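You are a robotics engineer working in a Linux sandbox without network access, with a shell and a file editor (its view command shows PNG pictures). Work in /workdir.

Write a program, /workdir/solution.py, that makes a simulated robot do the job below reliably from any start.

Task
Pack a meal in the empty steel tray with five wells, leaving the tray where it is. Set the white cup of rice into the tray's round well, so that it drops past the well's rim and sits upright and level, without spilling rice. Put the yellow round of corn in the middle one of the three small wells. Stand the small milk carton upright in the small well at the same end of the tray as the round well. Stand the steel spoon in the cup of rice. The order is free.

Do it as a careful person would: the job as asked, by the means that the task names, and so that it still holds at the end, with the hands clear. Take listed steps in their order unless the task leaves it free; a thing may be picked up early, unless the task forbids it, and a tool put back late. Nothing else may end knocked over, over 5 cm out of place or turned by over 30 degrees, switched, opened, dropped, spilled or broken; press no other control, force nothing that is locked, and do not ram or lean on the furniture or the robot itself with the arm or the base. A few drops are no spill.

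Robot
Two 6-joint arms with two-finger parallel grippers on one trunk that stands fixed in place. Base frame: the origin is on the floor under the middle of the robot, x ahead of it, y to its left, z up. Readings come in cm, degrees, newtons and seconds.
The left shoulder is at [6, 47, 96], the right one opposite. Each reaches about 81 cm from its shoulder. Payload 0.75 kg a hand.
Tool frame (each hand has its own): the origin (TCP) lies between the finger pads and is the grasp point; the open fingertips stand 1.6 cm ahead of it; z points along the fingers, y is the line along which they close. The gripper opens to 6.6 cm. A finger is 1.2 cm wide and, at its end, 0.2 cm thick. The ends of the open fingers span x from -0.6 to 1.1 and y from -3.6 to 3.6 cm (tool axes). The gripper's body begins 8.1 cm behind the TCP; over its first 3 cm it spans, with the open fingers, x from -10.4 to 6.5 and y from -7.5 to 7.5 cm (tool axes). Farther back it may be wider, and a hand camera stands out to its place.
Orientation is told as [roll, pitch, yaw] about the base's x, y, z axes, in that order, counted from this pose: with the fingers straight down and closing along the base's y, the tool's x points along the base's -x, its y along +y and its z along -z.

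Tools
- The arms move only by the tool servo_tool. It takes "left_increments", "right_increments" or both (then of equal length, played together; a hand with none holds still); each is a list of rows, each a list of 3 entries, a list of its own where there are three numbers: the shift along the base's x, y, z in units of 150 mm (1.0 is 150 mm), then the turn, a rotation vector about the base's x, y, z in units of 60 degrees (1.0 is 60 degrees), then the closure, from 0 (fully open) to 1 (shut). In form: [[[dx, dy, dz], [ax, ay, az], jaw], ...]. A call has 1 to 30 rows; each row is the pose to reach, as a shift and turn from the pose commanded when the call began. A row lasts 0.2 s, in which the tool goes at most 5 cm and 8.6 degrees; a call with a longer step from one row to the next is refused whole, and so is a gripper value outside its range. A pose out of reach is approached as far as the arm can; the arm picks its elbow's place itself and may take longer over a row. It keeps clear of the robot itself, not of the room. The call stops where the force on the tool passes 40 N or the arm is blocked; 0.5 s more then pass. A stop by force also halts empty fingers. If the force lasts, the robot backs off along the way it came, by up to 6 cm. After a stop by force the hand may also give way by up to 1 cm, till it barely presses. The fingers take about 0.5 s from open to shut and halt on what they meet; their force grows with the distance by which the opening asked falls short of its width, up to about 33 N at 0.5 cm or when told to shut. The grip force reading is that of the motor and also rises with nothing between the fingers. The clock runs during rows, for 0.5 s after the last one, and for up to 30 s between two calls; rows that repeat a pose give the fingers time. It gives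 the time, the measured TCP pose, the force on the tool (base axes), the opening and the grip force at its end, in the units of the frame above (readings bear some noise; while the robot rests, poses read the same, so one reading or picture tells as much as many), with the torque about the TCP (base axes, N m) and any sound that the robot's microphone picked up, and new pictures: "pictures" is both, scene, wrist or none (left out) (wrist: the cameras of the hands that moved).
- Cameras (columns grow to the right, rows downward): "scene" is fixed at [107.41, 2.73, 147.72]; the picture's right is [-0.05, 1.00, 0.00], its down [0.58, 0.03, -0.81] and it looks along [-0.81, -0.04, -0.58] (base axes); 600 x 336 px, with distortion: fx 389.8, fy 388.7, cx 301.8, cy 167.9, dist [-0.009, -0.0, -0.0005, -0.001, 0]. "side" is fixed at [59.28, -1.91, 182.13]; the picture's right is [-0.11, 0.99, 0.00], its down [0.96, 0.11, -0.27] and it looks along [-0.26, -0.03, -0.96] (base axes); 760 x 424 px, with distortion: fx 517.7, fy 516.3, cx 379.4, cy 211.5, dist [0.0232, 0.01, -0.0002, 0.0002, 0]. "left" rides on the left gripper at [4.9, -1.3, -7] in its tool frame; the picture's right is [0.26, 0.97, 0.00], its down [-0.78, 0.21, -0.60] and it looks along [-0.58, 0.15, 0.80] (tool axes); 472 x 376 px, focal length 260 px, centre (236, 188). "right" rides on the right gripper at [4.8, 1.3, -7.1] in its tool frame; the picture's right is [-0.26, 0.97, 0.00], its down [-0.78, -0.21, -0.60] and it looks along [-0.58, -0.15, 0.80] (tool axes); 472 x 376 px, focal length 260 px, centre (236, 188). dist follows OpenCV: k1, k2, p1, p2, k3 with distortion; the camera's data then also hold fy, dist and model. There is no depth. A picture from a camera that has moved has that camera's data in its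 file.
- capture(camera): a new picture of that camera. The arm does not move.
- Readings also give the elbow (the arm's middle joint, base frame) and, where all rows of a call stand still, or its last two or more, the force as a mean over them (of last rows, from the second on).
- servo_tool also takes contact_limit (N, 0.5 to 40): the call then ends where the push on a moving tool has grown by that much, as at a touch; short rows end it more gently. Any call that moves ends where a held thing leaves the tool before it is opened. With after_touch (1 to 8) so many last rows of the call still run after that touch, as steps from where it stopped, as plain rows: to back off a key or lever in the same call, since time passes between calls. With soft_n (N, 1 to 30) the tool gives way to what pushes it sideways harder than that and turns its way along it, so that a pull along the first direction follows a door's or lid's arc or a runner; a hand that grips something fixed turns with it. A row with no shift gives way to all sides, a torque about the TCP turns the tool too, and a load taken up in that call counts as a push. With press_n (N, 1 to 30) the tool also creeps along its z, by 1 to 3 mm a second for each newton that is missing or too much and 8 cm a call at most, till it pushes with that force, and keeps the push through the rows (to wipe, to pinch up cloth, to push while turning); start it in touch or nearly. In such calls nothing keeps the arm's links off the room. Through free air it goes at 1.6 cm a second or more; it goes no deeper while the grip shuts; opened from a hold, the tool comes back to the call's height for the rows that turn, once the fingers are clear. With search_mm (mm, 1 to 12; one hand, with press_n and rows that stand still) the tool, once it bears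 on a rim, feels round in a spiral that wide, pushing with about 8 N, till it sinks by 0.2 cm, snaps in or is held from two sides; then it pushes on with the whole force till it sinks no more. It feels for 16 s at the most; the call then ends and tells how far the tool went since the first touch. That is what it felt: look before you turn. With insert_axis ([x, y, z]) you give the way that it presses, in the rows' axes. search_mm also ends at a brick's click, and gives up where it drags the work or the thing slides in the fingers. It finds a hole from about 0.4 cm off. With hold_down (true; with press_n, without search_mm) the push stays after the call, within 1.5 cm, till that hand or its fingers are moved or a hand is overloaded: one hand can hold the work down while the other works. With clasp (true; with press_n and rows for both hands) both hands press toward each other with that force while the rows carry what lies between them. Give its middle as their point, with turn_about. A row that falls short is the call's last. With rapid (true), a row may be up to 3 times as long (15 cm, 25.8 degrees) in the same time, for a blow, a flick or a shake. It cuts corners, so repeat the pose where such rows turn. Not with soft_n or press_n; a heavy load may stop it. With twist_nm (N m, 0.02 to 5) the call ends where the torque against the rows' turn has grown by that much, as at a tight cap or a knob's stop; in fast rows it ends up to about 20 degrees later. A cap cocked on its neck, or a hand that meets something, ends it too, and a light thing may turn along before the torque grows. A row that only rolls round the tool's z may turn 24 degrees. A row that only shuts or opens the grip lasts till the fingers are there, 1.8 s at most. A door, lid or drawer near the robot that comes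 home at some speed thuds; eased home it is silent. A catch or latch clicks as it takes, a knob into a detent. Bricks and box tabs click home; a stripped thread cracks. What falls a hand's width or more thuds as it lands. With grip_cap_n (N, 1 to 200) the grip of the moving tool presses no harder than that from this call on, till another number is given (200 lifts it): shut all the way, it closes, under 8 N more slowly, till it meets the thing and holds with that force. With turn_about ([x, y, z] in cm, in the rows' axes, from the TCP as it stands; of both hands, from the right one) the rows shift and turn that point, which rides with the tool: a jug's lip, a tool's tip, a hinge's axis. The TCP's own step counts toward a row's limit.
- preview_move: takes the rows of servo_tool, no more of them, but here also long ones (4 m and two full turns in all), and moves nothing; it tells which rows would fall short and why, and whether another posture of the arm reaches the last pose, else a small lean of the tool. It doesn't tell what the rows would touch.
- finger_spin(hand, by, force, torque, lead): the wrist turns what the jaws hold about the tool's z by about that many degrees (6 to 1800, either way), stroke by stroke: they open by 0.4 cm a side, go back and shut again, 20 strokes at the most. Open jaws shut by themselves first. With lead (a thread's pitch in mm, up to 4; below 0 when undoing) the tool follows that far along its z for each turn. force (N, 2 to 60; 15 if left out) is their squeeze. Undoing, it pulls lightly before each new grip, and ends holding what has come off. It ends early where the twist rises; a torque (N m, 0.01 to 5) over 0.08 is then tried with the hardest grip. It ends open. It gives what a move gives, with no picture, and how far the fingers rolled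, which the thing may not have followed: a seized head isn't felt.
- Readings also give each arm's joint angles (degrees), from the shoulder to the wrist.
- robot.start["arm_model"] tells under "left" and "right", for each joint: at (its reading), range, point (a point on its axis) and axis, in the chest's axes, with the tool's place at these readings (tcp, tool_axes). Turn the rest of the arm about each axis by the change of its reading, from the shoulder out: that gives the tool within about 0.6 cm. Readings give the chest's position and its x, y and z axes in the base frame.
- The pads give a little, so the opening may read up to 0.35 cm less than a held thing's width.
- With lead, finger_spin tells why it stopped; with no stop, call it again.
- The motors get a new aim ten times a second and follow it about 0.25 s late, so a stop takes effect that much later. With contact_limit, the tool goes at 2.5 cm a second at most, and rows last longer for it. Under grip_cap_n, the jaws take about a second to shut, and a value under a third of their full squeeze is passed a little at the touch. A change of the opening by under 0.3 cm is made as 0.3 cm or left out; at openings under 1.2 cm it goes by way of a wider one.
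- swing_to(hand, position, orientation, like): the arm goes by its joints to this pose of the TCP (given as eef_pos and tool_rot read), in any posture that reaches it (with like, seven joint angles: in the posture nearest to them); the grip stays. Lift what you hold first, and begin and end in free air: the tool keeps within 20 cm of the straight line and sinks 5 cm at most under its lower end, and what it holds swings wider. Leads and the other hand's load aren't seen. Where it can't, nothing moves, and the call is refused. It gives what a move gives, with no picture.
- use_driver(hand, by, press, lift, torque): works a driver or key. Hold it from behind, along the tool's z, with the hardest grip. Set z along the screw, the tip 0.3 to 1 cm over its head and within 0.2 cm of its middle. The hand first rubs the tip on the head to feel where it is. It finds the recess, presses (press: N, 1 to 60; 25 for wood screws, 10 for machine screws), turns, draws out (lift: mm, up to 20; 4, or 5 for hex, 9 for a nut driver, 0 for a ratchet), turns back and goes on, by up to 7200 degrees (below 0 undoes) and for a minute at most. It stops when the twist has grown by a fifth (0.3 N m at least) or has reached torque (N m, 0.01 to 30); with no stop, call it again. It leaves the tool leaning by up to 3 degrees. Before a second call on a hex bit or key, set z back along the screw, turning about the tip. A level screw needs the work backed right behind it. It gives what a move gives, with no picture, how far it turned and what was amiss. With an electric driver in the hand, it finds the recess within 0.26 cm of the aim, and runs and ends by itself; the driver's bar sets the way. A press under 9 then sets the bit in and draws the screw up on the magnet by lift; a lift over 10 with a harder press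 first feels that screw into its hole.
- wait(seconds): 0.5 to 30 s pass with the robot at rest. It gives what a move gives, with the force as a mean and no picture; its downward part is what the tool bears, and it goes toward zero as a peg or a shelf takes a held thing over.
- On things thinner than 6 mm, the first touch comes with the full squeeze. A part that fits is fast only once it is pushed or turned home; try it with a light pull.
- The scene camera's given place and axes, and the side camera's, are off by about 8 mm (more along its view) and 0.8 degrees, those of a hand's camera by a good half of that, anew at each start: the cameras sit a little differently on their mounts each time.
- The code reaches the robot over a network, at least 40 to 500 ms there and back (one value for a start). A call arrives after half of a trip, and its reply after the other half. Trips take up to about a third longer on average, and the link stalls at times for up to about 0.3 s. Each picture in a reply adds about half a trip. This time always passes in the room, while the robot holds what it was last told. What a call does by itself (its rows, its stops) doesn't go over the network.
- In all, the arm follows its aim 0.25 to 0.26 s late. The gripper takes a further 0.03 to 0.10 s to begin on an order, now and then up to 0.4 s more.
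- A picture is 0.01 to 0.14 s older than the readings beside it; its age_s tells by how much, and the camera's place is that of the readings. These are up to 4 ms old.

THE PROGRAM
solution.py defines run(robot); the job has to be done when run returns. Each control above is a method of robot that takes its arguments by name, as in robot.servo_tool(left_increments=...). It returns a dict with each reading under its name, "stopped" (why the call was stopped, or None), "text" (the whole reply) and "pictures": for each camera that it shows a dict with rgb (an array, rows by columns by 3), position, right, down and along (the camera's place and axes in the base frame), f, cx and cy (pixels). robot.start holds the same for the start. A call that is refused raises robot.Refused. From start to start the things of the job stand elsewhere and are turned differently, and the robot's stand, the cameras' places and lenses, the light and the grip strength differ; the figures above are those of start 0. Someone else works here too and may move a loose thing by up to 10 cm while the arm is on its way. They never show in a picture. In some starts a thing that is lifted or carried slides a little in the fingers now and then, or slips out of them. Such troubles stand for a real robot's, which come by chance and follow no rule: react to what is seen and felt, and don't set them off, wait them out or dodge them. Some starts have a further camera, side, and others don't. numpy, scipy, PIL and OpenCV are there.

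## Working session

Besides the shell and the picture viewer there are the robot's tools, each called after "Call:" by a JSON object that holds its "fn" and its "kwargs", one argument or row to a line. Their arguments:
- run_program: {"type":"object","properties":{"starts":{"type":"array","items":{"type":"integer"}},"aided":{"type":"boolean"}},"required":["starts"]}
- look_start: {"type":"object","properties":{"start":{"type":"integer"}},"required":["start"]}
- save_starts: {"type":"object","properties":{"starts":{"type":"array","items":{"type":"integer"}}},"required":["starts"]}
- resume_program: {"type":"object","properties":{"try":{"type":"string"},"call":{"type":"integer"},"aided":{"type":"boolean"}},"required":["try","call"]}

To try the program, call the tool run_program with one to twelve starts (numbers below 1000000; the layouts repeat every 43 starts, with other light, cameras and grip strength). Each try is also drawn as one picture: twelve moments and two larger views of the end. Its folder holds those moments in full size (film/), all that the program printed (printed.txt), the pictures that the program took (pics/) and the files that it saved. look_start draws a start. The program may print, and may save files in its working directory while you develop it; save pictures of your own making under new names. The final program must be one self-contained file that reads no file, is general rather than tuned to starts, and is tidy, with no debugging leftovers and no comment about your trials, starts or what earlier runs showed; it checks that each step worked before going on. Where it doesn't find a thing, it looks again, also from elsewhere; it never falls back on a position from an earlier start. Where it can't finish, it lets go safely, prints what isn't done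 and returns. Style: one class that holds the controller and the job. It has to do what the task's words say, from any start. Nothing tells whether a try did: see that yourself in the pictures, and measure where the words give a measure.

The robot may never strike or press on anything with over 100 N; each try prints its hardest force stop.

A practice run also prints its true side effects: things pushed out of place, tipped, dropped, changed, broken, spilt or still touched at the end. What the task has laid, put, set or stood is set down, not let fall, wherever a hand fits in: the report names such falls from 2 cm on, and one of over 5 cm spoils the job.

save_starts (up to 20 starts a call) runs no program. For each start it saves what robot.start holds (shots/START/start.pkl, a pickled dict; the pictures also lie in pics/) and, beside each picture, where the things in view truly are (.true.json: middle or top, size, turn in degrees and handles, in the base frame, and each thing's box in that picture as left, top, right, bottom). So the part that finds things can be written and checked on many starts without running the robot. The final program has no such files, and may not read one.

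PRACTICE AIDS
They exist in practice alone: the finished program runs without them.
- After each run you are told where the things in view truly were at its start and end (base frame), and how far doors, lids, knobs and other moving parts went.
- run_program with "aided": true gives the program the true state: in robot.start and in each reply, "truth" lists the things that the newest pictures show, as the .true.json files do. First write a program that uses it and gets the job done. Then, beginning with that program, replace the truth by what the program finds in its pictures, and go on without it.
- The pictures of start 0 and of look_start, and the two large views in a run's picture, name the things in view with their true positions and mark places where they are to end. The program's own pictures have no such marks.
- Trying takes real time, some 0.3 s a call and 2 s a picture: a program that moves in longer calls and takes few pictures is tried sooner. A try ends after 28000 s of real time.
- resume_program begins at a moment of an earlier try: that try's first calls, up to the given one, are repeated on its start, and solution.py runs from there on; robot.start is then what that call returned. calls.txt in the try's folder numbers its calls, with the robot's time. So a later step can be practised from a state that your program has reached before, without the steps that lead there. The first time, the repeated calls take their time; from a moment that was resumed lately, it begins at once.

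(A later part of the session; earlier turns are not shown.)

```bash
cd /workdir && ls && wc -l src/*.py && cat build.sh && cat src/1_geometry.py src/2_shapes.py
```

```text
__pycache__
build.sh
calls.py
cam.py
cap.py
crops.py
devrun.py
dv.py
err.pkl
fit.py
harness.py
lib.py
m2.py
meal.py
mont.py
mount.pkl
moves.py
pics
rep.py
runs
shots
show.sh
sil.py
sol_dev.py
solution.py
src
start0
summ.py
t1.py
t10.py
t11.py
t12.py
t13.py
t14.py
t15.py
t16.py
t17.py
t18.py
t19.py
t2.py
t20.py
t3.py
t4.py
t5.py
t6.py
t7.py
t8.py
t9.py
track.py
v
  211 src/1_geometry.py
  150 src/2_shapes.py
  186 src/3_pictures.py
  373 src/4_control.py
  169 src/5_job.py
  132 src/6_plan.py
  204 src/7_act.py
 1425 total
cd /workdir; cat src/*.py > meal.py
"""Packs a meal: cup of rice, corn and milk carton into their wells, the spoon into the cup.

Lengths are in cm, angles in degrees, poses are 4x4 matrices in the base frame.
Things are found by fitting their known shapes to the edges and colours of the pictures.
Every picture of the tray also calibrates the cameras and the arms' joint readings.
"""
from contextlib import contextmanager
from types import SimpleNamespace as Record

import cv2
import numpy as np
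from scipy.spatial.transform import Rotation

HANDS = ("left", "right")
COUNTER = 85.0


# ---------------------------------------------------------------- poses

def shift(x=0.0, y=0.0, z=0.0):
    xyz = np.stack(np.broadcast_arrays(x, y, z), -1)
    pose = np.tile(np.eye(4), xyz.shape[:-1] + (1, 1))
    pose[..., :3, 3] = xyz
    return pose


def spin(axis, angle):
    angle = np.radians(angle)
    i, j = {"x": (1, 2), "y": (2, 0), "z": (0, 1)}[axis]
    pose = np.tile(np.eye(4), np.shape(angle) + (1, 1))
    pose[..., i, i] = pose[..., j, j] = np.cos(angle)
    pose[..., j, i] = np.sin(angle)
    pose[..., i, j] = -np.sin(angle)
    return pose


def pose_of(six):
    """Pose from a shift and a rotation vector."""
    six = np.asarray(six, float)
    pose = shift(*np.moveaxis(six[..., :3], -1, 0))
    turns = Rotation.from_rotvec(np.radians(six[..., 3:]).reshape(-1, 3))
    pose[..., :3, :3] = turns.as_matrix().reshape(six.shape[:-1] + (3, 3))
    return pose


def step_between(a, b):
    """Shift and rotation vector, in base axes, that take pose a to pose b."""
    turn = b[..., :3, :3] @ np.swapaxes(a[..., :3, :3], -1, -2)
    vector = Rotation.from_matrix(turn.reshape(-1, 3, 3)).as_rotvec()
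    return np.concatenate([b[..., :3, 3] - a[..., :3, 3],
                           np.degrees(vector).reshape(turn.shape[:-1])], -1)


def stepped(pose, six):
    """The inverse of step_between: turn a pose about its own origin and shift it."""
    step = pose_of(six)
    moved = step @ pose
    moved[..., :3, 3] = pose[..., :3, 3] + step[..., :3, 3]
    return moved


def inverse(pose):
    return np.linalg.inv(pose)


def carry(pose, points):
    return points @ np.swapaxes(pose[..., :3, :3], -1, -2) + pose[..., None, :3, 3]


def standing(x, y, yaw=0.0, z=COUNTER):
    return shift(x, y, z) @ spin("z", yaw)


def yaw_of(pose):
    return np.degrees(np.arctan2(pose[..., 1, 0], pose[..., 0, 0]))


def angle_from_up(direction):
    return np.degrees(np.arccos(np.clip(direction[..., 2], -1, 1)))


def turn_between(a, b):
    """The angle between the orientations of two poses."""
    return np.degrees(np.arccos(np.clip(((a[..., :3, :3] * b[..., :3, :3]).sum((-1, -2)) - 1) / 2, -1, 1)))


def wrap(angle):
    return (angle + 180) % 360 - 180


def norm(vectors):
    return np.linalg.norm(vectors, axis=-1)


def grid(*axes):
    """All combinations of the values, as one flat array for each axis."""
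    return [a.ravel() for a in np.meshgrid(*axes, indexing="ij")]


# ---------------------------------------------------------------- the arms

SHOULDER = {"left": np.array([6.0, 47.0, 96.0]), "right": np.array([6.0, -47.0, 96.0])}
MIRROR = {"left": -1, "right": 1}
UPPER_ARM, FOREARM, HAND, ELBOW_CRANK = 30.59, 30.0, 20.0, 78.69
REACH = UPPER_ARM + FOREARM
JOINTS_LOW = np.array([-120, -100, 5, -115, 10, -168])
JOINTS_HIGH = np.array([120, 66, 175, 115, 121, 168])
POINTING_DOWN = spin("y", 180)
OPENING = 6.6
FINGERTIP = np.array([0.37, 0.0, 1.55])
PINCH = np.array([0.33, 0.0, 0.75])     # the middle of the fingers' hold
DOWN = np.array([0.0, 0.0, -1.0])


def other_hand(hand):
    return HANDS[hand == "left"]


def backed(tool, distance):
    return tool @ shift(z=-np.asarray(distance))


def lifted(pose, height):
    return shift(z=height) @ pose


def pointing(azimuth, tilt, roll=0.0):
    """Tool orientation whose fingers lean by tilt from straight down toward azimuth."""
    return spin("z", azimuth) @ spin("y", -np.asarray(tilt)) @ POINTING_DOWN @ spin("z", roll)


def forward(hand, joints):
    """Poses of the elbow, the wrist and the tool."""
    q = np.moveaxis(joints, -1, 0)
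    m = MIRROR[hand]
    elbow = (shift(*SHOULDER[hand]) @ spin("z", m * q[0]) @ spin("y", q[1] - ELBOW_CRANK)
             @ shift(UPPER_ARM))
    wrist = elbow @ spin("y", q[2] - 90 + ELBOW_CRANK) @ shift(FOREARM)
    tool = (wrist @ spin("x", m * q[3]) @ spin("y", q[4]) @ spin("x", m * q[5])
            @ shift(HAND) @ spin("y", 90))
    return elbow, wrist, tool


def wrist_point(tool):
    return tool[..., :3, 3] - HAND * tool[..., :3, 2]


def joints_for(hand, tool):
    """Joint angles for tool poses, and the reach that is to spare (below 0: not reachable)."""
    w = wrist_point(tool) - SHOULDER[hand]
    d = np.clip(norm(w), 1.0, REACH - 1e-3)
    azimuth = np.degrees(np.arctan2(w[..., 1], w[..., 0]))
    rise = np.arcsin(w[..., 2] / norm(w)) + np.arccos(
        (UPPER_ARM ** 2 + d ** 2 - FOREARM ** 2) / (2 * UPPER_ARM * d))
    bend = np.arccos((d ** 2 - UPPER_ARM ** 2 - FOREARM ** 2) / (2 * UPPER_ARM * FOREARM))
    r = spin("y", np.degrees(rise - bend)) @ spin("z", -azimuth) @ tool @ spin("y", -90)
    m = MIRROR[hand]
    joints = np.stack([m * azimuth, ELBOW_CRANK - np.degrees(rise),
                       np.degrees(bend) + 90 - ELBOW_CRANK,
                       m * np.degrees(np.arctan2(r[..., 1, 0], -r[..., 2, 0])),
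                       np.degrees(np.arccos(np.clip(r[..., 0, 0], -1, 1))),
                       m * np.degrees(np.arctan2(r[..., 0, 1], r[..., 0, 2]))], -1)
    inside = np.minimum(joints - JOINTS_LOW, JOINTS_HIGH - joints).min(-1)
    return joints, np.minimum(REACH - 0.4 - norm(w), inside / 4)


def paced(path, pace):
    """One pose for each row along a finely sampled path: up to pace cm a row, less at its ends."""
    steps = step_between(path[:-1], path[1:])
    effort = np.maximum(norm(steps[:, :3]) / pace, norm(steps[:, 3:]) / (2 * pace))
    effort = np.concatenate([[0], np.cumsum(effort)])
    count = int(effort[-1]) + (3 if effort[-1] > 1 else 1)
    speed = np.minimum(np.minimum(np.arange(1, count + 1), np.arange(count, 0, -1)), 3 if count > 4 else 1)
    marks = np.interp(np.cumsum(speed) / speed.sum() * effort[-1], effort, np.arange(len(path)))
    index = np.minimum(marks.astype(int), len(steps) - 1)
    return np.concatenate([stepped(path[index], steps[index] * (marks - index)[:, None]), path[-1:]])


def block(xs, ys, zs):
    return np.stack(grid(xs, ys, zs), -1)


def finger_points(width, side):
    """Corners of one finger's sections, from its tip back to the gripper's body."""
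    rows = []
    for back in (0, 0.7, 1.4, 2.2, 3, 4, 5, 6.5, 8):
        flare = min(back, 6.5)
        xs = np.linspace(-0.12 - 0.37 * flare, 0.85 + 0.2 * flare + 0.03 * flare ** 2, 2 + (back > 2))
        ys = side * (width / 2 + np.array([0.1 * back, 0.25 + 0.42 * flare]))
        rows.append(block(xs, ys, [FINGERTIP[2] - back]))
    return np.vstack(rows)


HAND_PARTS = [block([-2.5, 0, 2.5], np.linspace(-7.8, 7.8, 8), [-8.1, -10.5]),    # rail
              block([4, 6.6], [-2.8, 0, 2.8], [-7.2, -9.7]),                      # camera
              block([-10.6, -8, -5.5], [-2.7, 0, 2.7], [-10.5, -14.5]),           # motor
              block([-3.2, 3.2], [-3.2, 3.2], [-12.5, -15, -17.5, -20])]          # wrist


def finger_edges(width):
    """The edges of the fingers' ends that the hand's own camera sees."""
    lines = []
    for side in (-1, 1):
        y = width / 2
        for a, b in (((-0.11, y, 1.556), (0.84, y, 1.556)),
                     ((-0.11, y, 1.556), (-1.2, y + 0.28, -1.444)),
                     ((0.84, y + 0.24, 1.556), (1.445, y + 1.54, -1.444))):
            lines.append(line_edge(np.multiply(a, (1, side, 1)), np.multiply(b, (1, side, 1)), 0.2))
    return np.vstack(lines)


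# ---------------------------------------------------------------- shapes
# An edge is an array of rows (point, direction) in the thing's own frame, whose origin is
# the middle of its base.

def line_edge(a, b, step=0.4):
    a, b = np.asarray(a, float), np.asarray(b, float)
    count = max(1, round(norm(b - a) / step))
    points = a + (np.arange(count)[:, None] + 0.5) / count * (b - a)
    return np.hstack([points, np.tile((b - a) / norm(b - a), (count, 1))])


def oval_edge(x, y, z, a, b, step=0.4, start=0.0, end=360.0):
    count = max(1, round(np.radians(end - start) * (a + b) / 2 / step))
    t = np.radians(start + (np.arange(count) + 0.5) / count * (end - start))
    along = np.stack([-a * np.sin(t), b * np.cos(t), 0 * t], -1)
    points = np.stack([x + a * np.cos(t), y + b * np.sin(t), z + 0 * t], -1)
    return np.hstack([points, along / norm(along)[:, None]])


def rounded_edge(x, y, half_x, half_y, radius, z, step=0.6):
    parts = []
    corners = np.array([(1, 1), (-1, 1), (-1, -1), (1, -1)]) * (half_x - radius, half_y - radius)
    for k, out in enumerate(np.array([(0, 1), (-1, 0), (0, -1), (1, 0)]) * radius):
        a, b = corners[k] + (x, y), corners[(k + 1) % 4] + (x, y)
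        parts.append(oval_edge(*a, z, radius, radius, step, 90 * k, 90 * k + 90))
        if norm(b - a) > step:
            parts.append(line_edge((*(a + out), z), (*(b + out), z), step))
    return np.vstack(parts)


TRAY_HALF = (10.8, 14.8)
TRAY_LIP, TRAY_DECK, TRAY_FLOOR = 4.6, 4.3, 0.3
WELLS = {"round": (4.6, -8.6, 5.05, 5.05, 5.05),        # x, y, half sizes and corner radius
         "middle": (-5.4, 0.0, 4.3, 4.3, 1.9),          # of each well's mouth
         "corner": (-5.4, -9.3, 4.3, 4.4, 1.9),
         "spare": (-5.4, 9.3, 4.3, 4.4, 1.9),
         "large": (4.6, 5.4, 5.1, 8.3, 1.9)}
WELL_TAPER = 0.25
TRAY_EDGES = np.vstack([rounded_edge(*well, TRAY_DECK) for well in WELLS.values()]
                       + [rounded_edge(0, 0, *TRAY_HALF, 1.8, 4.5)])

CUP_HEIGHT, CUP_INSIDE, CUP_FLANGE, CUP_BASE = 7.0, 4.05, 5.4, 3.4
CORN_HEIGHT, CORN_RADIUS = 3.6, 2.4
CARTON = np.array([4.0, 3.2, 9.5])
SPOON_END = 7.6                 # the bowl's tip lies at +x, the handle's end at -x
THINGS = ("corn", "cup", "carton", "spoon")

CUP_EDGES = np.vstack([oval_edge(0, 0, CUP_HEIGHT, CUP_INSIDE, CUP_INSIDE),
                       oval_edge(0, 0, CUP_HEIGHT - 0.2, CUP_FLANGE, CUP_FLANGE)])
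CORN_EDGES = np.vstack([oval_edge(0, 0, z, r, r, 0.3) for z in (0, CORN_HEIGHT) for r in (1.12, 2.33)])
CARTON_CORNERS = block((-0.5, 0.5), (-0.5, 0.5), (0, 1)) * CARTON
CARTON_EDGES = np.vstack([line_edge(a, b, 0.25 if a[2] == b[2] > 0 else 0.5)
                          for k, a in enumerate(CARTON_CORNERS) for b in CARTON_CORNERS[:k] if (a != b).sum() == 1])
SPOON_EDGES = np.vstack([oval_edge(5.0, 0, 0.75, 2.62, 1.78, 0.25, -165, 165),
                         line_edge((-7.5, -0.6, 0.2), (-7.5, 0.6, 0.2), 0.25),
                         *(line_edge((-7.3, side * 0.7, 0.2), (2.2, side * 0.3, 0.65)) for side in (-1, 1))])

# What is bolted to the counter, as boxes from the near corner of the cup sealer's foot.
SEALER = np.array([((0, -22, 0), (33, 0, 2.8)), ((0, -37.5, 0), (20.5, -20, 13.5)),
                   ((23.5, -20.5, 0), (33, -1.5, 22))])
FIXTURES = np.vstack([SEALER, [((-3, -28, 2), (0, -23, 6)), ((24.5, -19, 21), (33.5, -3, 31)),
                               ((7.5, -16, 12), (24.5, -6, 27)), ((9.5, -13, 27), (17.5, -9, 37)),
                               ((9.5, -17, 36.5), (13.5, -5, 40.5)),
                               ((0, 63, 0), (8.5, 75, 2.5)), ((7.5, 60.5, 0), (30.5, 77.5, 15.5))]])
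COUNTER_FRONT = -21.5


def slab_distance(across, along):
    return np.hypot(np.maximum(across, 0), np.maximum(along, 0)) + np.minimum(np.maximum(across, along), 0)


def rounded_distance(p, x, y, half_x, half_y, radius):
    return slab_distance(abs(p[..., 0] - x) - half_x + radius, abs(p[..., 1] - y) - half_y + radius) - radius


def box_distance(p, low, high):
    out = np.maximum(low - p, p - high)
    return slab_distance(slab_distance(out[..., 0], out[..., 1]), out[..., 2])


def tray_distance(p):
    z = p[..., 2]
    mouth = np.min([rounded_distance(p, *well) for well in WELLS.values()], 0)
    to_wall = -mouth - WELL_TAPER * np.clip(TRAY_DECK - z, 0, None)
    inside = np.minimum(slab_distance(to_wall, z - TRAY_DECK), z - TRAY_FLOOR)
    outline = rounded_distance(p, 0, 0, *TRAY_HALF, 1.8)
    return np.where(mouth < 0, inside, slab_distance(outline, z - np.where(outline > -0.8, TRAY_LIP, TRAY_DECK)))


def distance_to(name, p):
    """Signed distance from points, given in a thing's own frame, to that thing."""
    if name == "tray":
        return tray_distance(p)
    if name == "carton":
        return box_distance(p, CARTON * (-0.5, -0.5, 0), CARTON * (0.5, 0.5, 1))
    if name == "spoon":
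        return np.minimum(box_distance(p, (-SPOON_END, -0.6, 0), (2.4, 0.6, 0.7)),
                          box_distance(p, (2.4, -1.8, 0), (SPOON_END, 1.8, 0.8)))
    r, z = norm(p[..., :2]), p[..., 2]
    if name == "corn":
        return slab_distance(r - CORN_RADIUS, abs(z - CORN_HEIGHT / 2) - CORN_HEIGHT / 2)
    wall = slab_distance(abs(r - CUP_BASE + 0.1 - 0.125 * z) - 0.12, abs(z - 3.5) - 3.5)
    flange = slab_distance(np.maximum(CUP_INSIDE - r, r - CUP_FLANGE), abs(z - 6.4) - 0.6)
    return np.minimum(np.minimum(wall, flange), slab_distance(r - CUP_BASE, abs(z - 1.5) - 1.5))


def hull_points(name):
    """Points on a thing's surface, in its own frame."""
    if name == "carton":
        return block((-2, 2), (-1.6, 1.6), np.linspace(0, CARTON[2], 5))
    if name == "spoon":
        return np.vstack([block(np.linspace(-SPOON_END, SPOON_END, 9), [0], [0.3]), block([5], (-1.8, 1.8), [0.3])])
    rings = ((CUP_BASE, 0), (3.8, 3), (CUP_FLANGE, 6.5)) if name == "cup" else ((CORN_RADIUS, 0), (CORN_RADIUS, CORN_HEIGHT))
    return np.vstack([oval_edge(0, 0, z, r, r, 1.5)[:, :3] for r, z in rings])


def own_edges(name, eye):
    """A thing's edges that it doesn't hide itself from an eye in its own frame."""
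    if name in ("cup", "spoon"):
        return CUP_EDGES if name == "cup" else SPOON_EDGES
    edge = CARTON_EDGES
    if name == "corn":
        spread = np.arccos(CORN_RADIUS / max(norm(eye[:2]), CORN_RADIUS))
        sides = [CORN_RADIUS * np.array([np.cos(a), np.sin(a)])
                 for a in np.arctan2(eye[1], eye[0]) + np.array([-spread, spread])]
        edge = np.vstack([CORN_EDGES, *(line_edge((*p, 0), (*p, CORN_HEIGHT), 0.3) for p in sides)])
    toward = eye - edge[:, :3]
    return edge[distance_to(name, edge[:, :3] + 0.7 * toward / norm(toward)[:, None]) > -0.03]


def coloured_points(name, eye):
    """Points that are yellow on the corn or blue on the carton, and face an eye in its own frame."""
    if name == "corn":
        points = np.vstack([oval_edge(0, 0, z, r, r, 0.8)[:, :3]
                            for z, r in ((0, 1.7), (1.2, CORN_RADIUS), (2.4, CORN_RADIUS), (CORN_HEIGHT, 1.7))])
    else:
        points = block(np.linspace(-1.4, 1.4, 5), (-1.6, 1.6), (0.5, 1.5, 2.5))
    toward = eye - points
    return points[distance_to(name, points + toward / norm(toward)[:, None]) > 0.25]


def first_part(name, edge):
    """Splits a thing's edges in two parts, both of which must show for it to be believed."""
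    if name == "spoon":
        return edge[:, 0] > 2.3
    if name == "cup":
        return norm(edge[:, :2]) < 4.7
    return abs(edge[:, 3]) > 0.7
```

```bash
cd /workdir && cat src/3_pictures.py
```

```text
# ---------------------------------------------------------------- pictures
# A view is a record of one picture: its lens, its camera's pose and the maps drawn from it.

def camera_pose(picture):
    u, _, v = np.linalg.svd(np.array([picture[k] for k in ("right", "down", "along")], float).T)
    pose = shift(*picture["position"])
    pose[:3, :3] = u @ v
    return pose


def make_view(name, picture):
    rgb = np.asarray(picture["rgb"])[..., :3].astype(np.float32) / 255
    smooth = cv2.GaussianBlur(np.sqrt(rgb + 0.02), (0, 0), 0.8)
    gx, gy = cv2.Sobel(smooth, -1, 1, 0) / 8, cv2.Sobel(smooth, -1, 0, 1) / 8
    # Edges are kept with their angle doubled, so that it doesn't matter which side is brighter.
    edges = np.dstack([(gx * gx - gy * gy).mean(2), (2 * gx * gy).mean(2)])
    strength = np.sqrt(norm(edges)) + 1e-6
    angle = np.arctan2(edges[..., 1], edges[..., 0]) / 2
    faint = 0.004 + 1.5 * np.percentile(strength[rgb.min(2) < 0.95], 40)
    crest = cv2.Canny(*((strength * f(angle) * 1e4).astype(np.int16) for f in (np.cos, np.sin)),
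                      faint * 4e3, faint * 6e3, L2gradient=True) > 0
    lines = edges * (crest / (strength ** 2 + faint ** 2))[..., None]
    return Record(name=name, rgb=rgb, edges=edges, lines=lines.astype(np.float32), faint=faint,
                  given=camera_pose(picture), pose=camera_pose(picture),
                  focal=np.array([picture["f"], picture.get("fy", picture["f"])], float),
                  centre=np.array([picture["cx"], picture["cy"]], float),
                  lens=picture.get("dist", (0,) * 5), free=np.ones(rgb.shape[:2], np.float32), tray_fit=None)


def colour_mask(view, colour):
    """How surely each pixel has this colour, from 0 to 1."""
    hue, saturation, value = cv2.split(cv2.cvtColor(view.rgb, cv2.COLOR_RGB2HSV))
    middle, spread, least = {"orange": (10, 14, 0.45), "yellow": (50, 14, 0.3), "blue": (213, 18, 0.38)}[colour]
    return (np.clip((spread - abs(wrap(hue - middle))) / 4 + 0.5, 0, 1)
            * np.clip((saturation - least) / 0.15 + 0.5, 0, 1) * np.clip(value / 0.05 - 2, 0, 1))


def project(view, points):
    """Pixels and depths of points in the base frame."""
    p = (points - view.pose[:3, 3]) @ view.pose[:3, :3]
    depth = np.maximum(p[..., 2], 0.05)
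    x, y = p[..., 0] / depth, p[..., 1] / depth
    if any(view.lens):
        k1, k2, p1, p2, k3 = view.lens
        r2 = np.minimum(x * x + y * y, 2.0)
        gain = 1 + r2 * (k1 + r2 * (k2 + r2 * k3))
        x, y = (x * gain + 2 * p1 * x * y + p2 * (r2 + 2 * x * x),
                y * gain + 2 * p2 * x * y + p1 * (r2 + 2 * y * y))
    return np.stack([x, y], -1) * view.focal + view.centre, depth


def sample(image, pixels):
    """The image's values at the pixels; zero outside it."""
    shape = pixels.shape[:-1]
    count = int(np.prod(shape))
    padded = np.zeros((count // 1024 + 1, 1024, 2), np.float32)
    padded.reshape(-1, 2)[:count] = np.clip(pixels.reshape(-1, 2), -9999, 9999)
    values = cv2.remap(image, padded, None, cv2.INTER_LINEAR)
    return values.reshape(-1, *image.shape[2:])[:count].reshape(shape + image.shape[2:])


def cover(view, points, margin=0):
    """Marks the outline of the points as hidden in the view."""
    pixels, depth = project(view, points)
    pixels = np.clip(pixels[depth > 1.5], -3000, 3000).astype(np.int32)
    if len(pixels) > 2:
        outline = cv2.convexHull(pixels)
        cv2.fillConvexPoly(view.free, outline, 0)
        if margin:
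            cv2.polylines(view.free, [outline], True, 0, 2 * margin)


def project_edges(view, pose, edge):
    """Base points, pixels, depths and unit normals in the picture of a thing's edges."""
    points = carry(pose, edge[:, :3])
    pixels, depth = project(view, points)
    along = project(view, carry(pose, edge[:, :3] + 0.02 * edge[:, 3:]))[0] - pixels
    along /= norm(along)[..., None] + 1e-9
    return points, pixels, depth, np.stack([along[..., 1], -along[..., 0]], -1)


def doubled(normal):
    x, y = normal[..., 0], normal[..., 1]
    return np.stack([x * x - y * y, 2 * x * y], -1)


def pixels_per_cm(view, pose):
    return view.focal[0] / norm(pose[..., :3, 3].reshape(-1, 3).mean(0) - view.pose[:3, 3])


def edge_support(view, poses, edge, slack):
    """For each pose and edge point: its agreement with the picture, and whether it is in sight."""
    blur = float(np.clip(slack * pixels_per_cm(view, poses), 1.0, 12.0))
    field = cv2.GaussianBlur(view.lines * view.free[..., None], (0, 0), blur) * 2.5 * blur
    field /= np.maximum(norm(field), 1)[..., None]
    _, pixels, _, normal = project_edges(view, poses, edge)
    values = sample(np.dstack([field, view.free]), pixels)
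    return (values[..., :2] * doubled(normal)).sum(-1), values[..., 2]


def fit_edges(sights, pose, covariance, slacks, start=None):
    """Moves a pose, within its covariance, till the edges of each (view, edge) lie on the picture's.

    Returns the step (as for stepped) and its covariance. slacks are the widths, in cm, within
    which edges are sought, round by round.
    """
    step = np.zeros(6) if start is None else np.array(start, float)
    prior = np.linalg.inv(covariance + 1e-8 * np.eye(6))
    offsets = np.linspace(-2.5, 2.5, 31)
    window = np.exp(-offsets ** 2 / 2)
    for slack in np.repeat(slacks, 3):
        now = stepped(pose, step)
        information, pull = prior.copy(), -prior @ step
        for view, edge in sights:
            points, pixels, depth, normal = project_edges(view, now, edge)
            width = np.maximum(slack * view.focal[0] / depth, 1.0)
            probes = pixels[:, None] + (width[:, None] * offsets)[..., None] * normal[:, None]
            square = np.maximum((sample(view.edges, probes) * doubled(normal)[:, None]).sum(-1), 0)
            clear = 2 * view.faint
            response = square / (np.sqrt(square) + 2 * clear) / clear * window * sample(view.free, probes)
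            miss = width * (response @ offsets) / (response.sum(1) + 1e-9)
            found = response.sum(1) / window.sum() * np.sqrt(width)
            weight = found / (found + 0.5) * sample(view.free, pixels) / (3 * width ** 2)
            ray = (points - view.pose[:3, 3]) @ view.pose[:3, :3] / depth[:, None]
            across = np.column_stack([normal, -(normal * ray[:, :2]).sum(1)]) @ view.pose[:3, :3].T
            across *= view.focal[0] / depth[:, None]
            slope = np.hstack([across, np.radians(np.cross(points - now[:3, 3], across))])
            information += slope.T @ (slope * weight[:, None])
            pull += slope.T @ (weight * miss)
        step = step + 1.3 * np.linalg.solve(information, pull)
    return step, np.linalg.inv(information)


def scatter(covariance, count):
    """Steps that fill a covariance, the first of them zero."""
    values, axes = np.linalg.eigh(covariance)
    draws = np.random.default_rng(0).standard_normal((count, 6))
    draws[0] = 0
    return draws * np.sqrt(np.maximum(values, 0)) @ axes.T


CELL = 0.25
MAP_X, MAP_Y = np.meshgrid(np.arange(22, 92, CELL), np.arange(-62, 54, CELL), indexing="ij")


def map_points(z):
    return np.dstack([MAP_X, MAP_Y, np.full_like(MAP_X, z)])


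def edge_map(view, z):
    """The view's edges laid out on the level plane at height z, and what of it is in sight."""
    pixels, _ = project(view, map_points(z))
    free = sample(cv2.erode(view.free, np.ones((5, 5)), borderValue=0), pixels)
    source = cv2.GaussianBlur(np.sqrt(view.rgb + 0.02), (0, 0), 0.7)
    flat = sample(source, pixels)
    gx, gy = cv2.Sobel(flat, -1, 0, 1) / 8, cv2.Sobel(flat, -1, 1, 0) / 8
    edges = np.dstack([(gx * gx - gy * gy).mean(2), (2 * gx * gy).mean(2)])
    return edges * (free / (norm(edges) + (2 * view.faint) ** 2))[..., None], free


def match_map(field, edge, yaws, slack):
    """Agreement of a flat outline with an edge map, for each yaw and cell."""
    field = cv2.GaussianBlur(field.astype(np.float32), (0, 0), slack / CELL)
    half = int(norm(edge[:, :2]).max() / CELL) + 2
    scores = []
    for yaw in yaws:
        turn = spin("z", yaw)[:2, :2]
        cells = np.round(edge[:, :2] @ turn.T / CELL).astype(int) + half
        pattern = np.zeros((2 * half + 1, 2 * half + 1, 2), np.float32)
        np.add.at(pattern, tuple(cells.T), -doubled(edge[:, 3:5] @ turn.T) / len(edge))
        scores.append(sum(cv2.filter2D(field[..., k], -1, pattern[..., k], borderType=cv2.BORDER_CONSTANT)
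                          for k in (0, 1)))
    return np.array(scores)


def peaks(scores, yaws, count, apart):
    """The best cells of match_map that lie apart: (x, y, yaw, score) for each."""
    best, which = scores.max(0), scores.argmax(0)
    found = []
    for _ in range(count):
        cell = np.unravel_index(best.argmax(), best.shape)
        found.append((MAP_X[cell], MAP_Y[cell], yaws[which[cell]], best[cell]))
        best[np.hypot(MAP_X - MAP_X[cell], MAP_Y - MAP_Y[cell]) < apart] = -np.inf
    return found
```

```bash
cd /workdir && cat src/4_control.py
```

```text
# ---------------------------------------------------------------- the robot and the job

class Setback(Exception):
    """A step did not work out; the job goes on from a fresh look."""


# Unknowns of the calibration, six to a block, with the spread that each has at first.
UNKNOWNS = {"tray": (2, 2, 0.01, 0.01, 0.01, 3),
            "scene": (1, 1, 1, 0.7, 0.7, 0.7), "side": (1, 1, 1, 0.7, 0.7, 0.7),
            **{(hand, "joints"): (1.1, 1.1, 1.1, 2, 2.5, 2) for hand in HANDS},
            **{(hand, "mount"): (0.4, 0.4, 0.4, 0.4, 0.4, 0.4) for hand in HANDS},
            **{(name, "play"): (0.1, 0.1, 0.1, 0.2, 0.2, 0.2) for name in HANDS},
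            **{(name, "play"): (0.1, 0.1, 0.1, 0.05, 0.05, 0.05) for name in ("scene", "side")}}
BLOCK = {key: slice(6 * i, 6 * i + 6) for i, key in enumerate(UNKNOWNS)}
SPREAD = np.concatenate(list(UNKNOWNS.values()))

COLOURS = {"corn": "yellow", "carton": "blue"}
WELL_OF = {"corn": "middle", "cup": "round", "carton": "corner"}

# How far a thing may be from a guess of its pose, as spreads of shift and turn.
ON_COUNTER = (0.6, 0.6, 0.05, 0.1, 0.1, 5)
CLOSE_UP = (0.7, 0.7, 0.25, 0.3, 0.3, 5)
LOOSE = (0.8, 0.8, 0.5, 5, 5, 6)
# Likenesses from which a thing is taken as seen: where it was expected, and anywhere.
CONFIRMED, FOUND = 0.28, 0.38

# How each thing is held: the opening on the way there, the squeeze, the usual width and the
# widths that tell of a sound grip, how much wider the fingers go to let go, how far it may
# slide and turn in them (tool axes), and the larger pivots about the pinch that are tried.
GRIP = {"corn": Record(approach=OPENING, force=5, width=4.8, least=4.0, most=5.2, release=0.7,
                       slide=(0.3, 0.1, 0.3, 1, 4, 1), pivots=(0,)),
        "cup": Record(approach=4.6, force=25, width=1.5, least=0.8, most=2.3, release=1.6,
                      slide=(0.4, 0.3, 0.5, 4, 4, 4), pivots=(0, -15, 15)),
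        "carton": Record(approach=OPENING, force=6, width=4.0, least=2.7, most=4.4, release=1.6,
                         slide=(0.4, 0.1, 0.4, 1, 4, 1), pivots=(0, -20, 20, -45, 45, -70, 70)),
        "spoon": Record(approach=2.8, force=25, width=1.1, least=0.45, most=1.7, release=1.8,
                        slide=(0.5, 0.1, 0.3, 1, 7, 2), pivots=(0, -18, 18, -36, 36))}
CUP_PINCH = 4.5                         # from the cup's axis
LOOK_DISTANCE = 10.0
LIFT = 7.0
SPOON_LEAN, SPOON_FOOT = 20.0, 0.8
BLOCKED = 18.0                          # N upward on a sinking tool, more than friction makes


class MealPacker:
    def __init__(self, robot):
        self.robot = robot
        self.readings = dict(robot.start)
        pictures = robot.start["pictures"]
        self.fixed_cameras = [name for name in ("scene", "side") if name in pictures]
        self.mount = {h: inverse(self.read_pose(h)) @ camera_pose(pictures[h]) for h in HANDS}
        self.blank_view = {h: make_view(h, pictures[h]) for h in HANDS}      # in the tool frame
        for hand, view in self.blank_view.items():
            view.pose = self.mount[hand]
            for side in (-1, 1):
                cover(view, finger_points(OPENING, side), 10)
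        self.aim = {h: self.read_pose(h) for h in HANDS}
        self.closure = {h: 1 - self.width(h) / OPENING for h in HANDS}
        self.state = np.zeros(len(SPREAD))
        self.covariance = np.diag(SPREAD ** 2)
        self.tray_found_at = None
        self.station = None         # the near corner of the cup sealer's foot
        self.poses = {}             # where the things are, as far as that is known
        self.last_seen = {}         # where the things were that have to be found again
        self.parked = set()
        self.held = {}              # hand: (name, the thing's pose in the tool frame)

    # ------------------------------------------------------------ readings

    def read_pose(self, hand):
        roll, pitch, yaw = self.readings[f"{hand}_tool_rot"]
        return (shift(*self.readings[f"{hand}_eef_pos"])
                @ spin("z", yaw) @ spin("y", pitch) @ spin("x", roll) @ POINTING_DOWN)

    def joints(self, hand):
        return np.delete(np.array(self.readings[f"{hand}_joint angles"], float), 2)

    def width(self, hand):
        return self.readings[f"{hand}_grip_width"]

    def corrected(self, hand, read, joints, state):
        """Where a tool truly is that reads this pose at these joint angles."""
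        true = forward(hand, joints + state[..., BLOCK[hand, "joints"]])[2]
        return stepped(true @ inverse(forward(hand, joints)[2]) @ read, state[..., BLOCK[hand, "play"]])

    def tool(self, hand):
        return self.corrected(hand, self.read_pose(hand), self.joints(hand), self.state)

    # ------------------------------------------------------------ calibration

    def tray_pose(self, state):
        return stepped(self.tray_found_at, state[..., BLOCK["tray"]])

    def view_tool(self, view, state):
        return self.corrected(view.name, view.given @ inverse(self.mount[view.name]), view.joints, state)

    def view_pose(self, view, state):
        if view.name not in HANDS:
            return stepped(view.given, state[..., BLOCK[view.name]] + state[..., BLOCK[view.name, "play"]])
        error = shift(*FINGERTIP) @ pose_of(state[..., BLOCK[view.name, "mount"]]) @ shift(*-FINGERTIP)
        return self.view_tool(view, state) @ error @ self.mount[view.name]

    def forget(self, key):
        part = BLOCK[key]
        self.state[part] = 0
        self.covariance[part] = self.covariance[:, part] = 0
        self.covariance[part, part] = np.diag(SPREAD[part] ** 2)

    def loosen_tray(self):
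        """Allows for a nudge that the tray may have had."""
        self.covariance[BLOCK["tray"], BLOCK["tray"]] += np.diag(np.square((0.2, 0.2, 0, 0, 0, 0.6)))

    def calibrate(self, view, edge, pose_at, least):
        """Kalman update from a thing of known pose in the view; tells how well its edges fit."""
        states = self.state + 0.01 * np.vstack([np.zeros(len(SPREAD)), np.eye(len(SPREAD))])
        cameras, things = self.view_pose(view, states), pose_at(states)
        view.pose, pose = cameras[0], things[0]
        slope = step_between(pose, view.pose @ inverse(cameras[1:]) @ things[1:]).T / 0.01
        spread = slope @ self.covariance @ slope.T + 1e-6 * np.eye(6)
        size = np.sqrt(np.linalg.eigvalsh(spread[:3, :3])[-1])
        slack = np.clip(size / 4, 0.1, 0.5)
        steps = scatter(2 * spread, 4000 if size > 0.8 else 600)
        support, in_sight = np.mean(edge_support(view, stepped(pose, steps), edge[::2], slack), -1)
        if in_sight[0] < (0.35 if size > 0.8 else 0.15):
            return None
        fits = [fit_edges([(view, edge)], pose, spread, (slack, slack / 2, 0.06, 0.04), steps[k])
                for k in np.argsort(-support)[:5 if size > 0.8 else 2]]
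        support, in_sight = np.mean(edge_support(view, stepped(pose, np.array([f[0] for f in fits])), edge, 0.08), -1)
        step, left = fits[support.argmax()]
        quality = support.max() / max(in_sight[support.argmax()], 0.1)
        if quality > least and step @ np.linalg.solve(spread, step) < 36:
            gain = self.covariance @ slope.T @ np.linalg.inv(spread)
            self.state = self.state + gain @ step
            self.covariance = self.covariance - gain @ (spread - left) @ gain.T
            view.pose = self.view_pose(view, self.state)
        return quality

    def place_view(self, view, fingers=False):
        """Sets the view's camera pose, as well as the open fingers and the tray in it allow."""
        self.forget((view.name, "play"))
        free = view.free
        if fingers and view.name in HANDS:
            view.free = np.ones_like(free)
            self.calibrate(view, finger_edges(OPENING), lambda states: self.view_tool(view, states), 0.4)
        if self.tray_found_at is not None:
            view.free = free.copy()
            loads = [(name, self.tool(hand) @ in_hand) for hand, (name, in_hand) in self.held.items()]
            for name, pose in loads + list(self.poses.items()):
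                if name in ("cup", "carton"):
                    cover(view, carry(pose, hull_points(name)), 2)
            view.tray_fit = self.calibrate(view, TRAY_EDGES, self.tray_pose, 0.3)
            self.poses["tray"] = self.tray_pose(self.state)
        view.free = free

    def recalibrate(self, views):
        """Goes over the views once more, from the present estimate and with none of its certainty."""
        estimate, self.covariance = self.state.copy(), np.diag(SPREAD ** 2)
        for view in views:
            self.place_view(view, True)
        self.state = self.state - self.covariance @ (estimate / SPREAD ** 2)
        for view in views:
            self.place_view(view)

    def take_view(self, name, fingers=False):
        view = make_view(name, self.robot.capture(camera=name)["pictures"][name])
        if name in HANDS:
            view.joints = self.joints(name)
        view.pose = self.view_pose(view, self.state)
        self.cover_robot(view)
        self.place_view(view, fingers)
        return view

    def fixed_views(self):
        return [self.take_view(name) for name in self.fixed_cameras]

    def cover_robot(self, view):
        for hand in HANDS:
            tool = self.tool(hand)
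            for side in (-1, 1):
                cover(view, carry(tool, finger_points(self.width(hand), side)), 4)
            if hand != view.name:
                for part in HAND_PARTS:
                    cover(view, carry(tool, part), 5)
                elbow, wrist, _ = forward(hand, self.joints(hand))
                cube = block(*[(-3.5, 3.5)] * 3)
                for a, b in ((SHOULDER[hand], elbow[:3, 3]), (elbow[:3, 3], wrist[:3, 3])):
                    cover(view, np.vstack([a + cube, b + cube]), 3)

    # ------------------------------------------------------------ free room

    @contextmanager
    def supposing(self, name, pose):
        """Has a thing at another pose, or off the map if that is None, for the time of a with block."""
        actual = self.poses
        self.poses = {key: value for key, value in {**actual, name: pose}.items() if value is not None}
        yield
        self.poses = actual

    def distance(self, points, skip=()):
        """From points to the nearest of the counter, its fixtures and the things on it."""
        flat = points.reshape(-1, 3)
        nearest = np.full(len(flat), 99.0) if "counter" in skip else flat[:, 2] - COUNTER
        if self.station is None:
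            nearest = np.minimum(nearest - 11, box_distance(flat, (50, -70, 0), (200, -28, 130)))
        else:
            for low, high in FIXTURES + self.station:
                near = np.flatnonzero(((flat > low - 9) & (flat < high + 9)).all(1))
                nearest[near] = np.minimum(nearest[near], box_distance(flat[near], low, high))
        for name, pose in self.poses.items():
            if name not in skip:
                near = np.flatnonzero(abs(flat - pose[:3, 3]).max(1) < (26 if name == "tray" else 16))
                nearest[near] = np.minimum(nearest[near], distance_to(name, carry(inverse(pose), flat[near])))
        return nearest.reshape(points.shape[:-1])

    def body_room(self, hand, tools):
        """Room around the gripper's body and the forearm, the other hand counted in."""
        elbow, wrist, _ = forward(hand, joints_for(hand, tools)[0])
        arm = elbow[:, None, :3, 3] + np.linspace(0.4, 1, 5)[:, None] * (wrist - elbow)[:, None, :3, 3]
        points = np.concatenate([carry(tools, np.vstack(HAND_PARTS)), arm], 1)
        other = self.tool(other_hand(hand))
        to_other = box_distance(carry(inverse(other), points), (-12, -9, -26), (8, 9, 3))
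        room = np.minimum(self.distance(points), to_other)
        room[:, -arm.shape[1]:] -= 4.5
        return room.min(1)

    def finger_room(self, tools, width, skip=()):
        points = np.vstack([finger_points(width, side) for side in (-1, 1)])
        return self.distance(carry(tools, points), skip).min(1)

    def room(self, hand, tools):
        """Room around the hand as it is now, with what it holds."""
        room = np.minimum(self.body_room(hand, tools), self.finger_room(tools, self.width(hand)))
        if hand in self.held:
            name, in_hand = self.held[hand]
            room = np.minimum(room, self.distance(carry(tools @ in_hand, hull_points(name))).min(1))
        return room

    # ------------------------------------------------------------ motion

    def servo(self, hand, aims, **options):
        """Plays the aims as rows. Tells why the robot stopped short, if it did."""
        for first in range(0, len(aims), 25):
            part = aims[first:first + 25]
            rows = [[(s[:3] / 15).tolist(), (s[3:] / 60).tolist(), self.closure[hand]]
                    for s in step_between(self.aim[hand], part)]
            reply = self.robot.servo_tool(**{f"{hand}_increments": rows}, **options)
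            self.readings.update(reply)
            if reply["stopped"]:
                self.aim[hand] = self.read_pose(hand)
                return reply["stopped"]
            self.aim[hand] = part[-1]
        return None

    def play(self, hand, path, pace):
        """Follows a finely sampled path at up to pace cm a row."""
        for _ in range(3):
            stop = self.servo(hand, paced(path, pace))
            if not stop:
                return
            self.log("stop", hand, stop[:90], self.joints(hand))
            # Only in a stretched arm can the joints' friction alone read as a force that stops it.
            if "force" not in stop or self.joints(hand)[2] > 62:
                break
            nearest = norm(step_between(self.aim[hand], path) * (1, 1, 1, 0.3, 0.3, 0.3)).argmin()
            path = np.concatenate([self.aim[hand][None], path[nearest:]])
        raise Setback(f"the {hand} arm {stop.split(';')[0]}")

    def route(self, hand, start, goal, level):
        """Tool poses from start to goal over what is in the way. level: only turn about the vertical."""
        def leg(a, b, count):
            share = np.linspace(0, 1, count)[:, None]
            if level:
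                tools = stepped(a, share * step_between(a, b))
            else:
                qa, qb = joints_for(hand, a)[0], joints_for(hand, b)[0]
                tools = forward(hand, qa + share * (qb - qa))[2]
            tools[:, :3, 3] = wrist_point(a) + share * (wrist_point(b) - wrist_point(a)) + HAND * tools[:, :3, 2]
            return tools

        best, best_score = None, -np.inf
        for k, height in enumerate([0] + list(max(start[2, 3], goal[2, 3]) + np.array([0, 2, 4, 7, 10, 15, 21]))):
            a, b = (self.above(hand, end, height - end[2, 3]) if height > end[2, 3] else end for end in (start, goal))
            path = np.concatenate([leg(start, a, 8), leg(a, b, 50), leg(b, goal, 8)])
            room = self.room(hand, path)
            ends = min(room[0], room[-1], 1.0)
            score = min(room[8:-8].min(), 3.0) + 2 * min(room.min() - ends, 0) - 0.05 * k
            score += min(joints_for(hand, path)[1].min() + 1, 0)
            if score > best_score:
                best, best_score = path, score
        return best, best_score

    def travel(self, hand, goal, pace=3.5):
        """A long move through free air; it ends within a centimetre or two of the goal."""
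        self.forget((hand, "play"))
        self.parked.discard(hand)
        level = hand in self.held and self.held[hand][0] != "spoon"
        path, score = self.route(hand, self.tool(hand), goal, level)
        if score < 0.3:
            raise Setback(f"no free way for the {hand} arm")
        path = forward(hand, joints_for(hand, path)[0] - self.state[BLOCK[hand, "joints"]])[2]
        # The soft joints leave the tool low after a rise and high after a descent.
        share = np.linspace(0, 1, len(path))[:, None]
        lead = np.maximum(1 - 6 * share, 0) * step_between(path[0], self.aim[hand])
        lead[:, 2] += np.interp(share[:, 0], (0, 0.1, 0.85, 1), (0, 1.2, 1.2, 0))
        self.play(hand, self.within_reach(hand, stepped(path, lead)), pace)
        lead = step_between(self.read_pose(hand), self.aim[hand])
        self.aim[hand] = stepped(self.read_pose(hand), np.clip(lead, (-1, -1, -2.5, -4, -4, -4), (1, 1, 3, 4, 4, 4)))

    def within_reach(self, hand, tools, spare=0.3):
        """Draws tool poses in, at their own height, till the arm has this much reach to spare."""
        x, y, z = np.moveaxis(wrist_point(tools) - SHOULDER[hand], -1, 0)
        excess = np.maximum(1 - np.sqrt(np.maximum((REACH - spare) ** 2 - z * z, 1)) / np.hypot(x, y), 0)
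        return shift(-x * excess, -y * excess) @ tools

    def creep(self, hand, goal, tries=1, within=0.15):
        """A short straight move by what is missing to the goal, made again while it falls short.

        Tells whether the way was free: False where the tool has come down on something.
        """
        for attempt in range(tries):
            missing = step_between(self.tool(hand), goal)
            if attempt and norm(missing[:3]) < within and norm(missing[3:]) < 12 * within:
                break
            path = stepped(self.aim[hand], np.linspace(0, 1, 12)[:, None] * missing)
            self.play(hand, self.within_reach(hand, path), 1.5)
            if self.readings[f"{hand}_force"][2] > BLOCKED:
                return False
        return True

    def touch_down(self, hand, direction, seconds):
        """Lets the tool sink along a direction till it, or what it holds, bears lightly on something."""
        before = self.read_pose(hand)
        stop = self.servo(hand, np.array([self.aim[hand]] * round(seconds / 0.2)),
                          press_n=3, insert_axis=direction.tolist())
        if not stop:
            self.aim[hand] = stepped(self.aim[hand], step_between(before, self.read_pose(hand)))

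    def grip(self, hand, opening, force=200):
        self.closure[hand] = float(np.clip(1 - opening / OPENING, 0, 1))
        for _ in range(3):
            if not self.servo(hand, np.array([self.aim[hand]] * 3), grip_cap_n=force):
                break

    def rise(self, hand, height=LIFT + 2):
        self.creep(hand, self.above(hand, self.tool(hand), height))

    def above(self, hand, tools, height=LIFT):
        """Poses above these, drawn in toward the shoulder where the arm is too short for them."""
        return self.within_reach(hand, lifted(tools, height), 1.9)

    def vantage(self, hand, points, distance, direction):
        """A free tool pose whose camera sees the points from about that far, along about that direction."""
        tools = pointing(*grid(np.arange(-180, 180, 15), (-20, -10, 0, 15, 30, 45), np.arange(-180, 180, 30)))
        sight = tools[:, :3, :3] @ self.mount[hand][:3, :3] @ (0, -0.25, 0.97)
        tools[:, :3, 3] = points.mean(0) - distance * sight - tools[:, :3, :3] @ self.mount[hand][:3, 3]
        joints, spare = joints_for(hand, tools)
        blank = self.blank_view[hand]
        seen = sample(blank.free, project(blank, carry(inverse(tools), points))[0]).mean(1)
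        score = (sight @ direction / norm(direction) + 0.7 * seen + 0.02 * np.minimum(spare, 5)
                 - 0.0003 * abs(joints - self.joints(hand)).sum(1))
        order = [k for k in np.argsort(-score) if spare[k] > 2.5 and sight[k, 2] < -0.45][:60]
        if order:
            for tool in tools[order][self.room(hand, tools[order]) > 3][:5]:
                if self.route(hand, self.tool(hand), tool, False)[1] > 0.5:
                    return tool
        return None

    def park(self, hand):
        if hand not in self.parked:
            m = MIRROR[hand]
            self.travel(hand, shift(27, -m * 33, 114) @ pointing(m * 50, 0))
            self.parked.add(hand)
```

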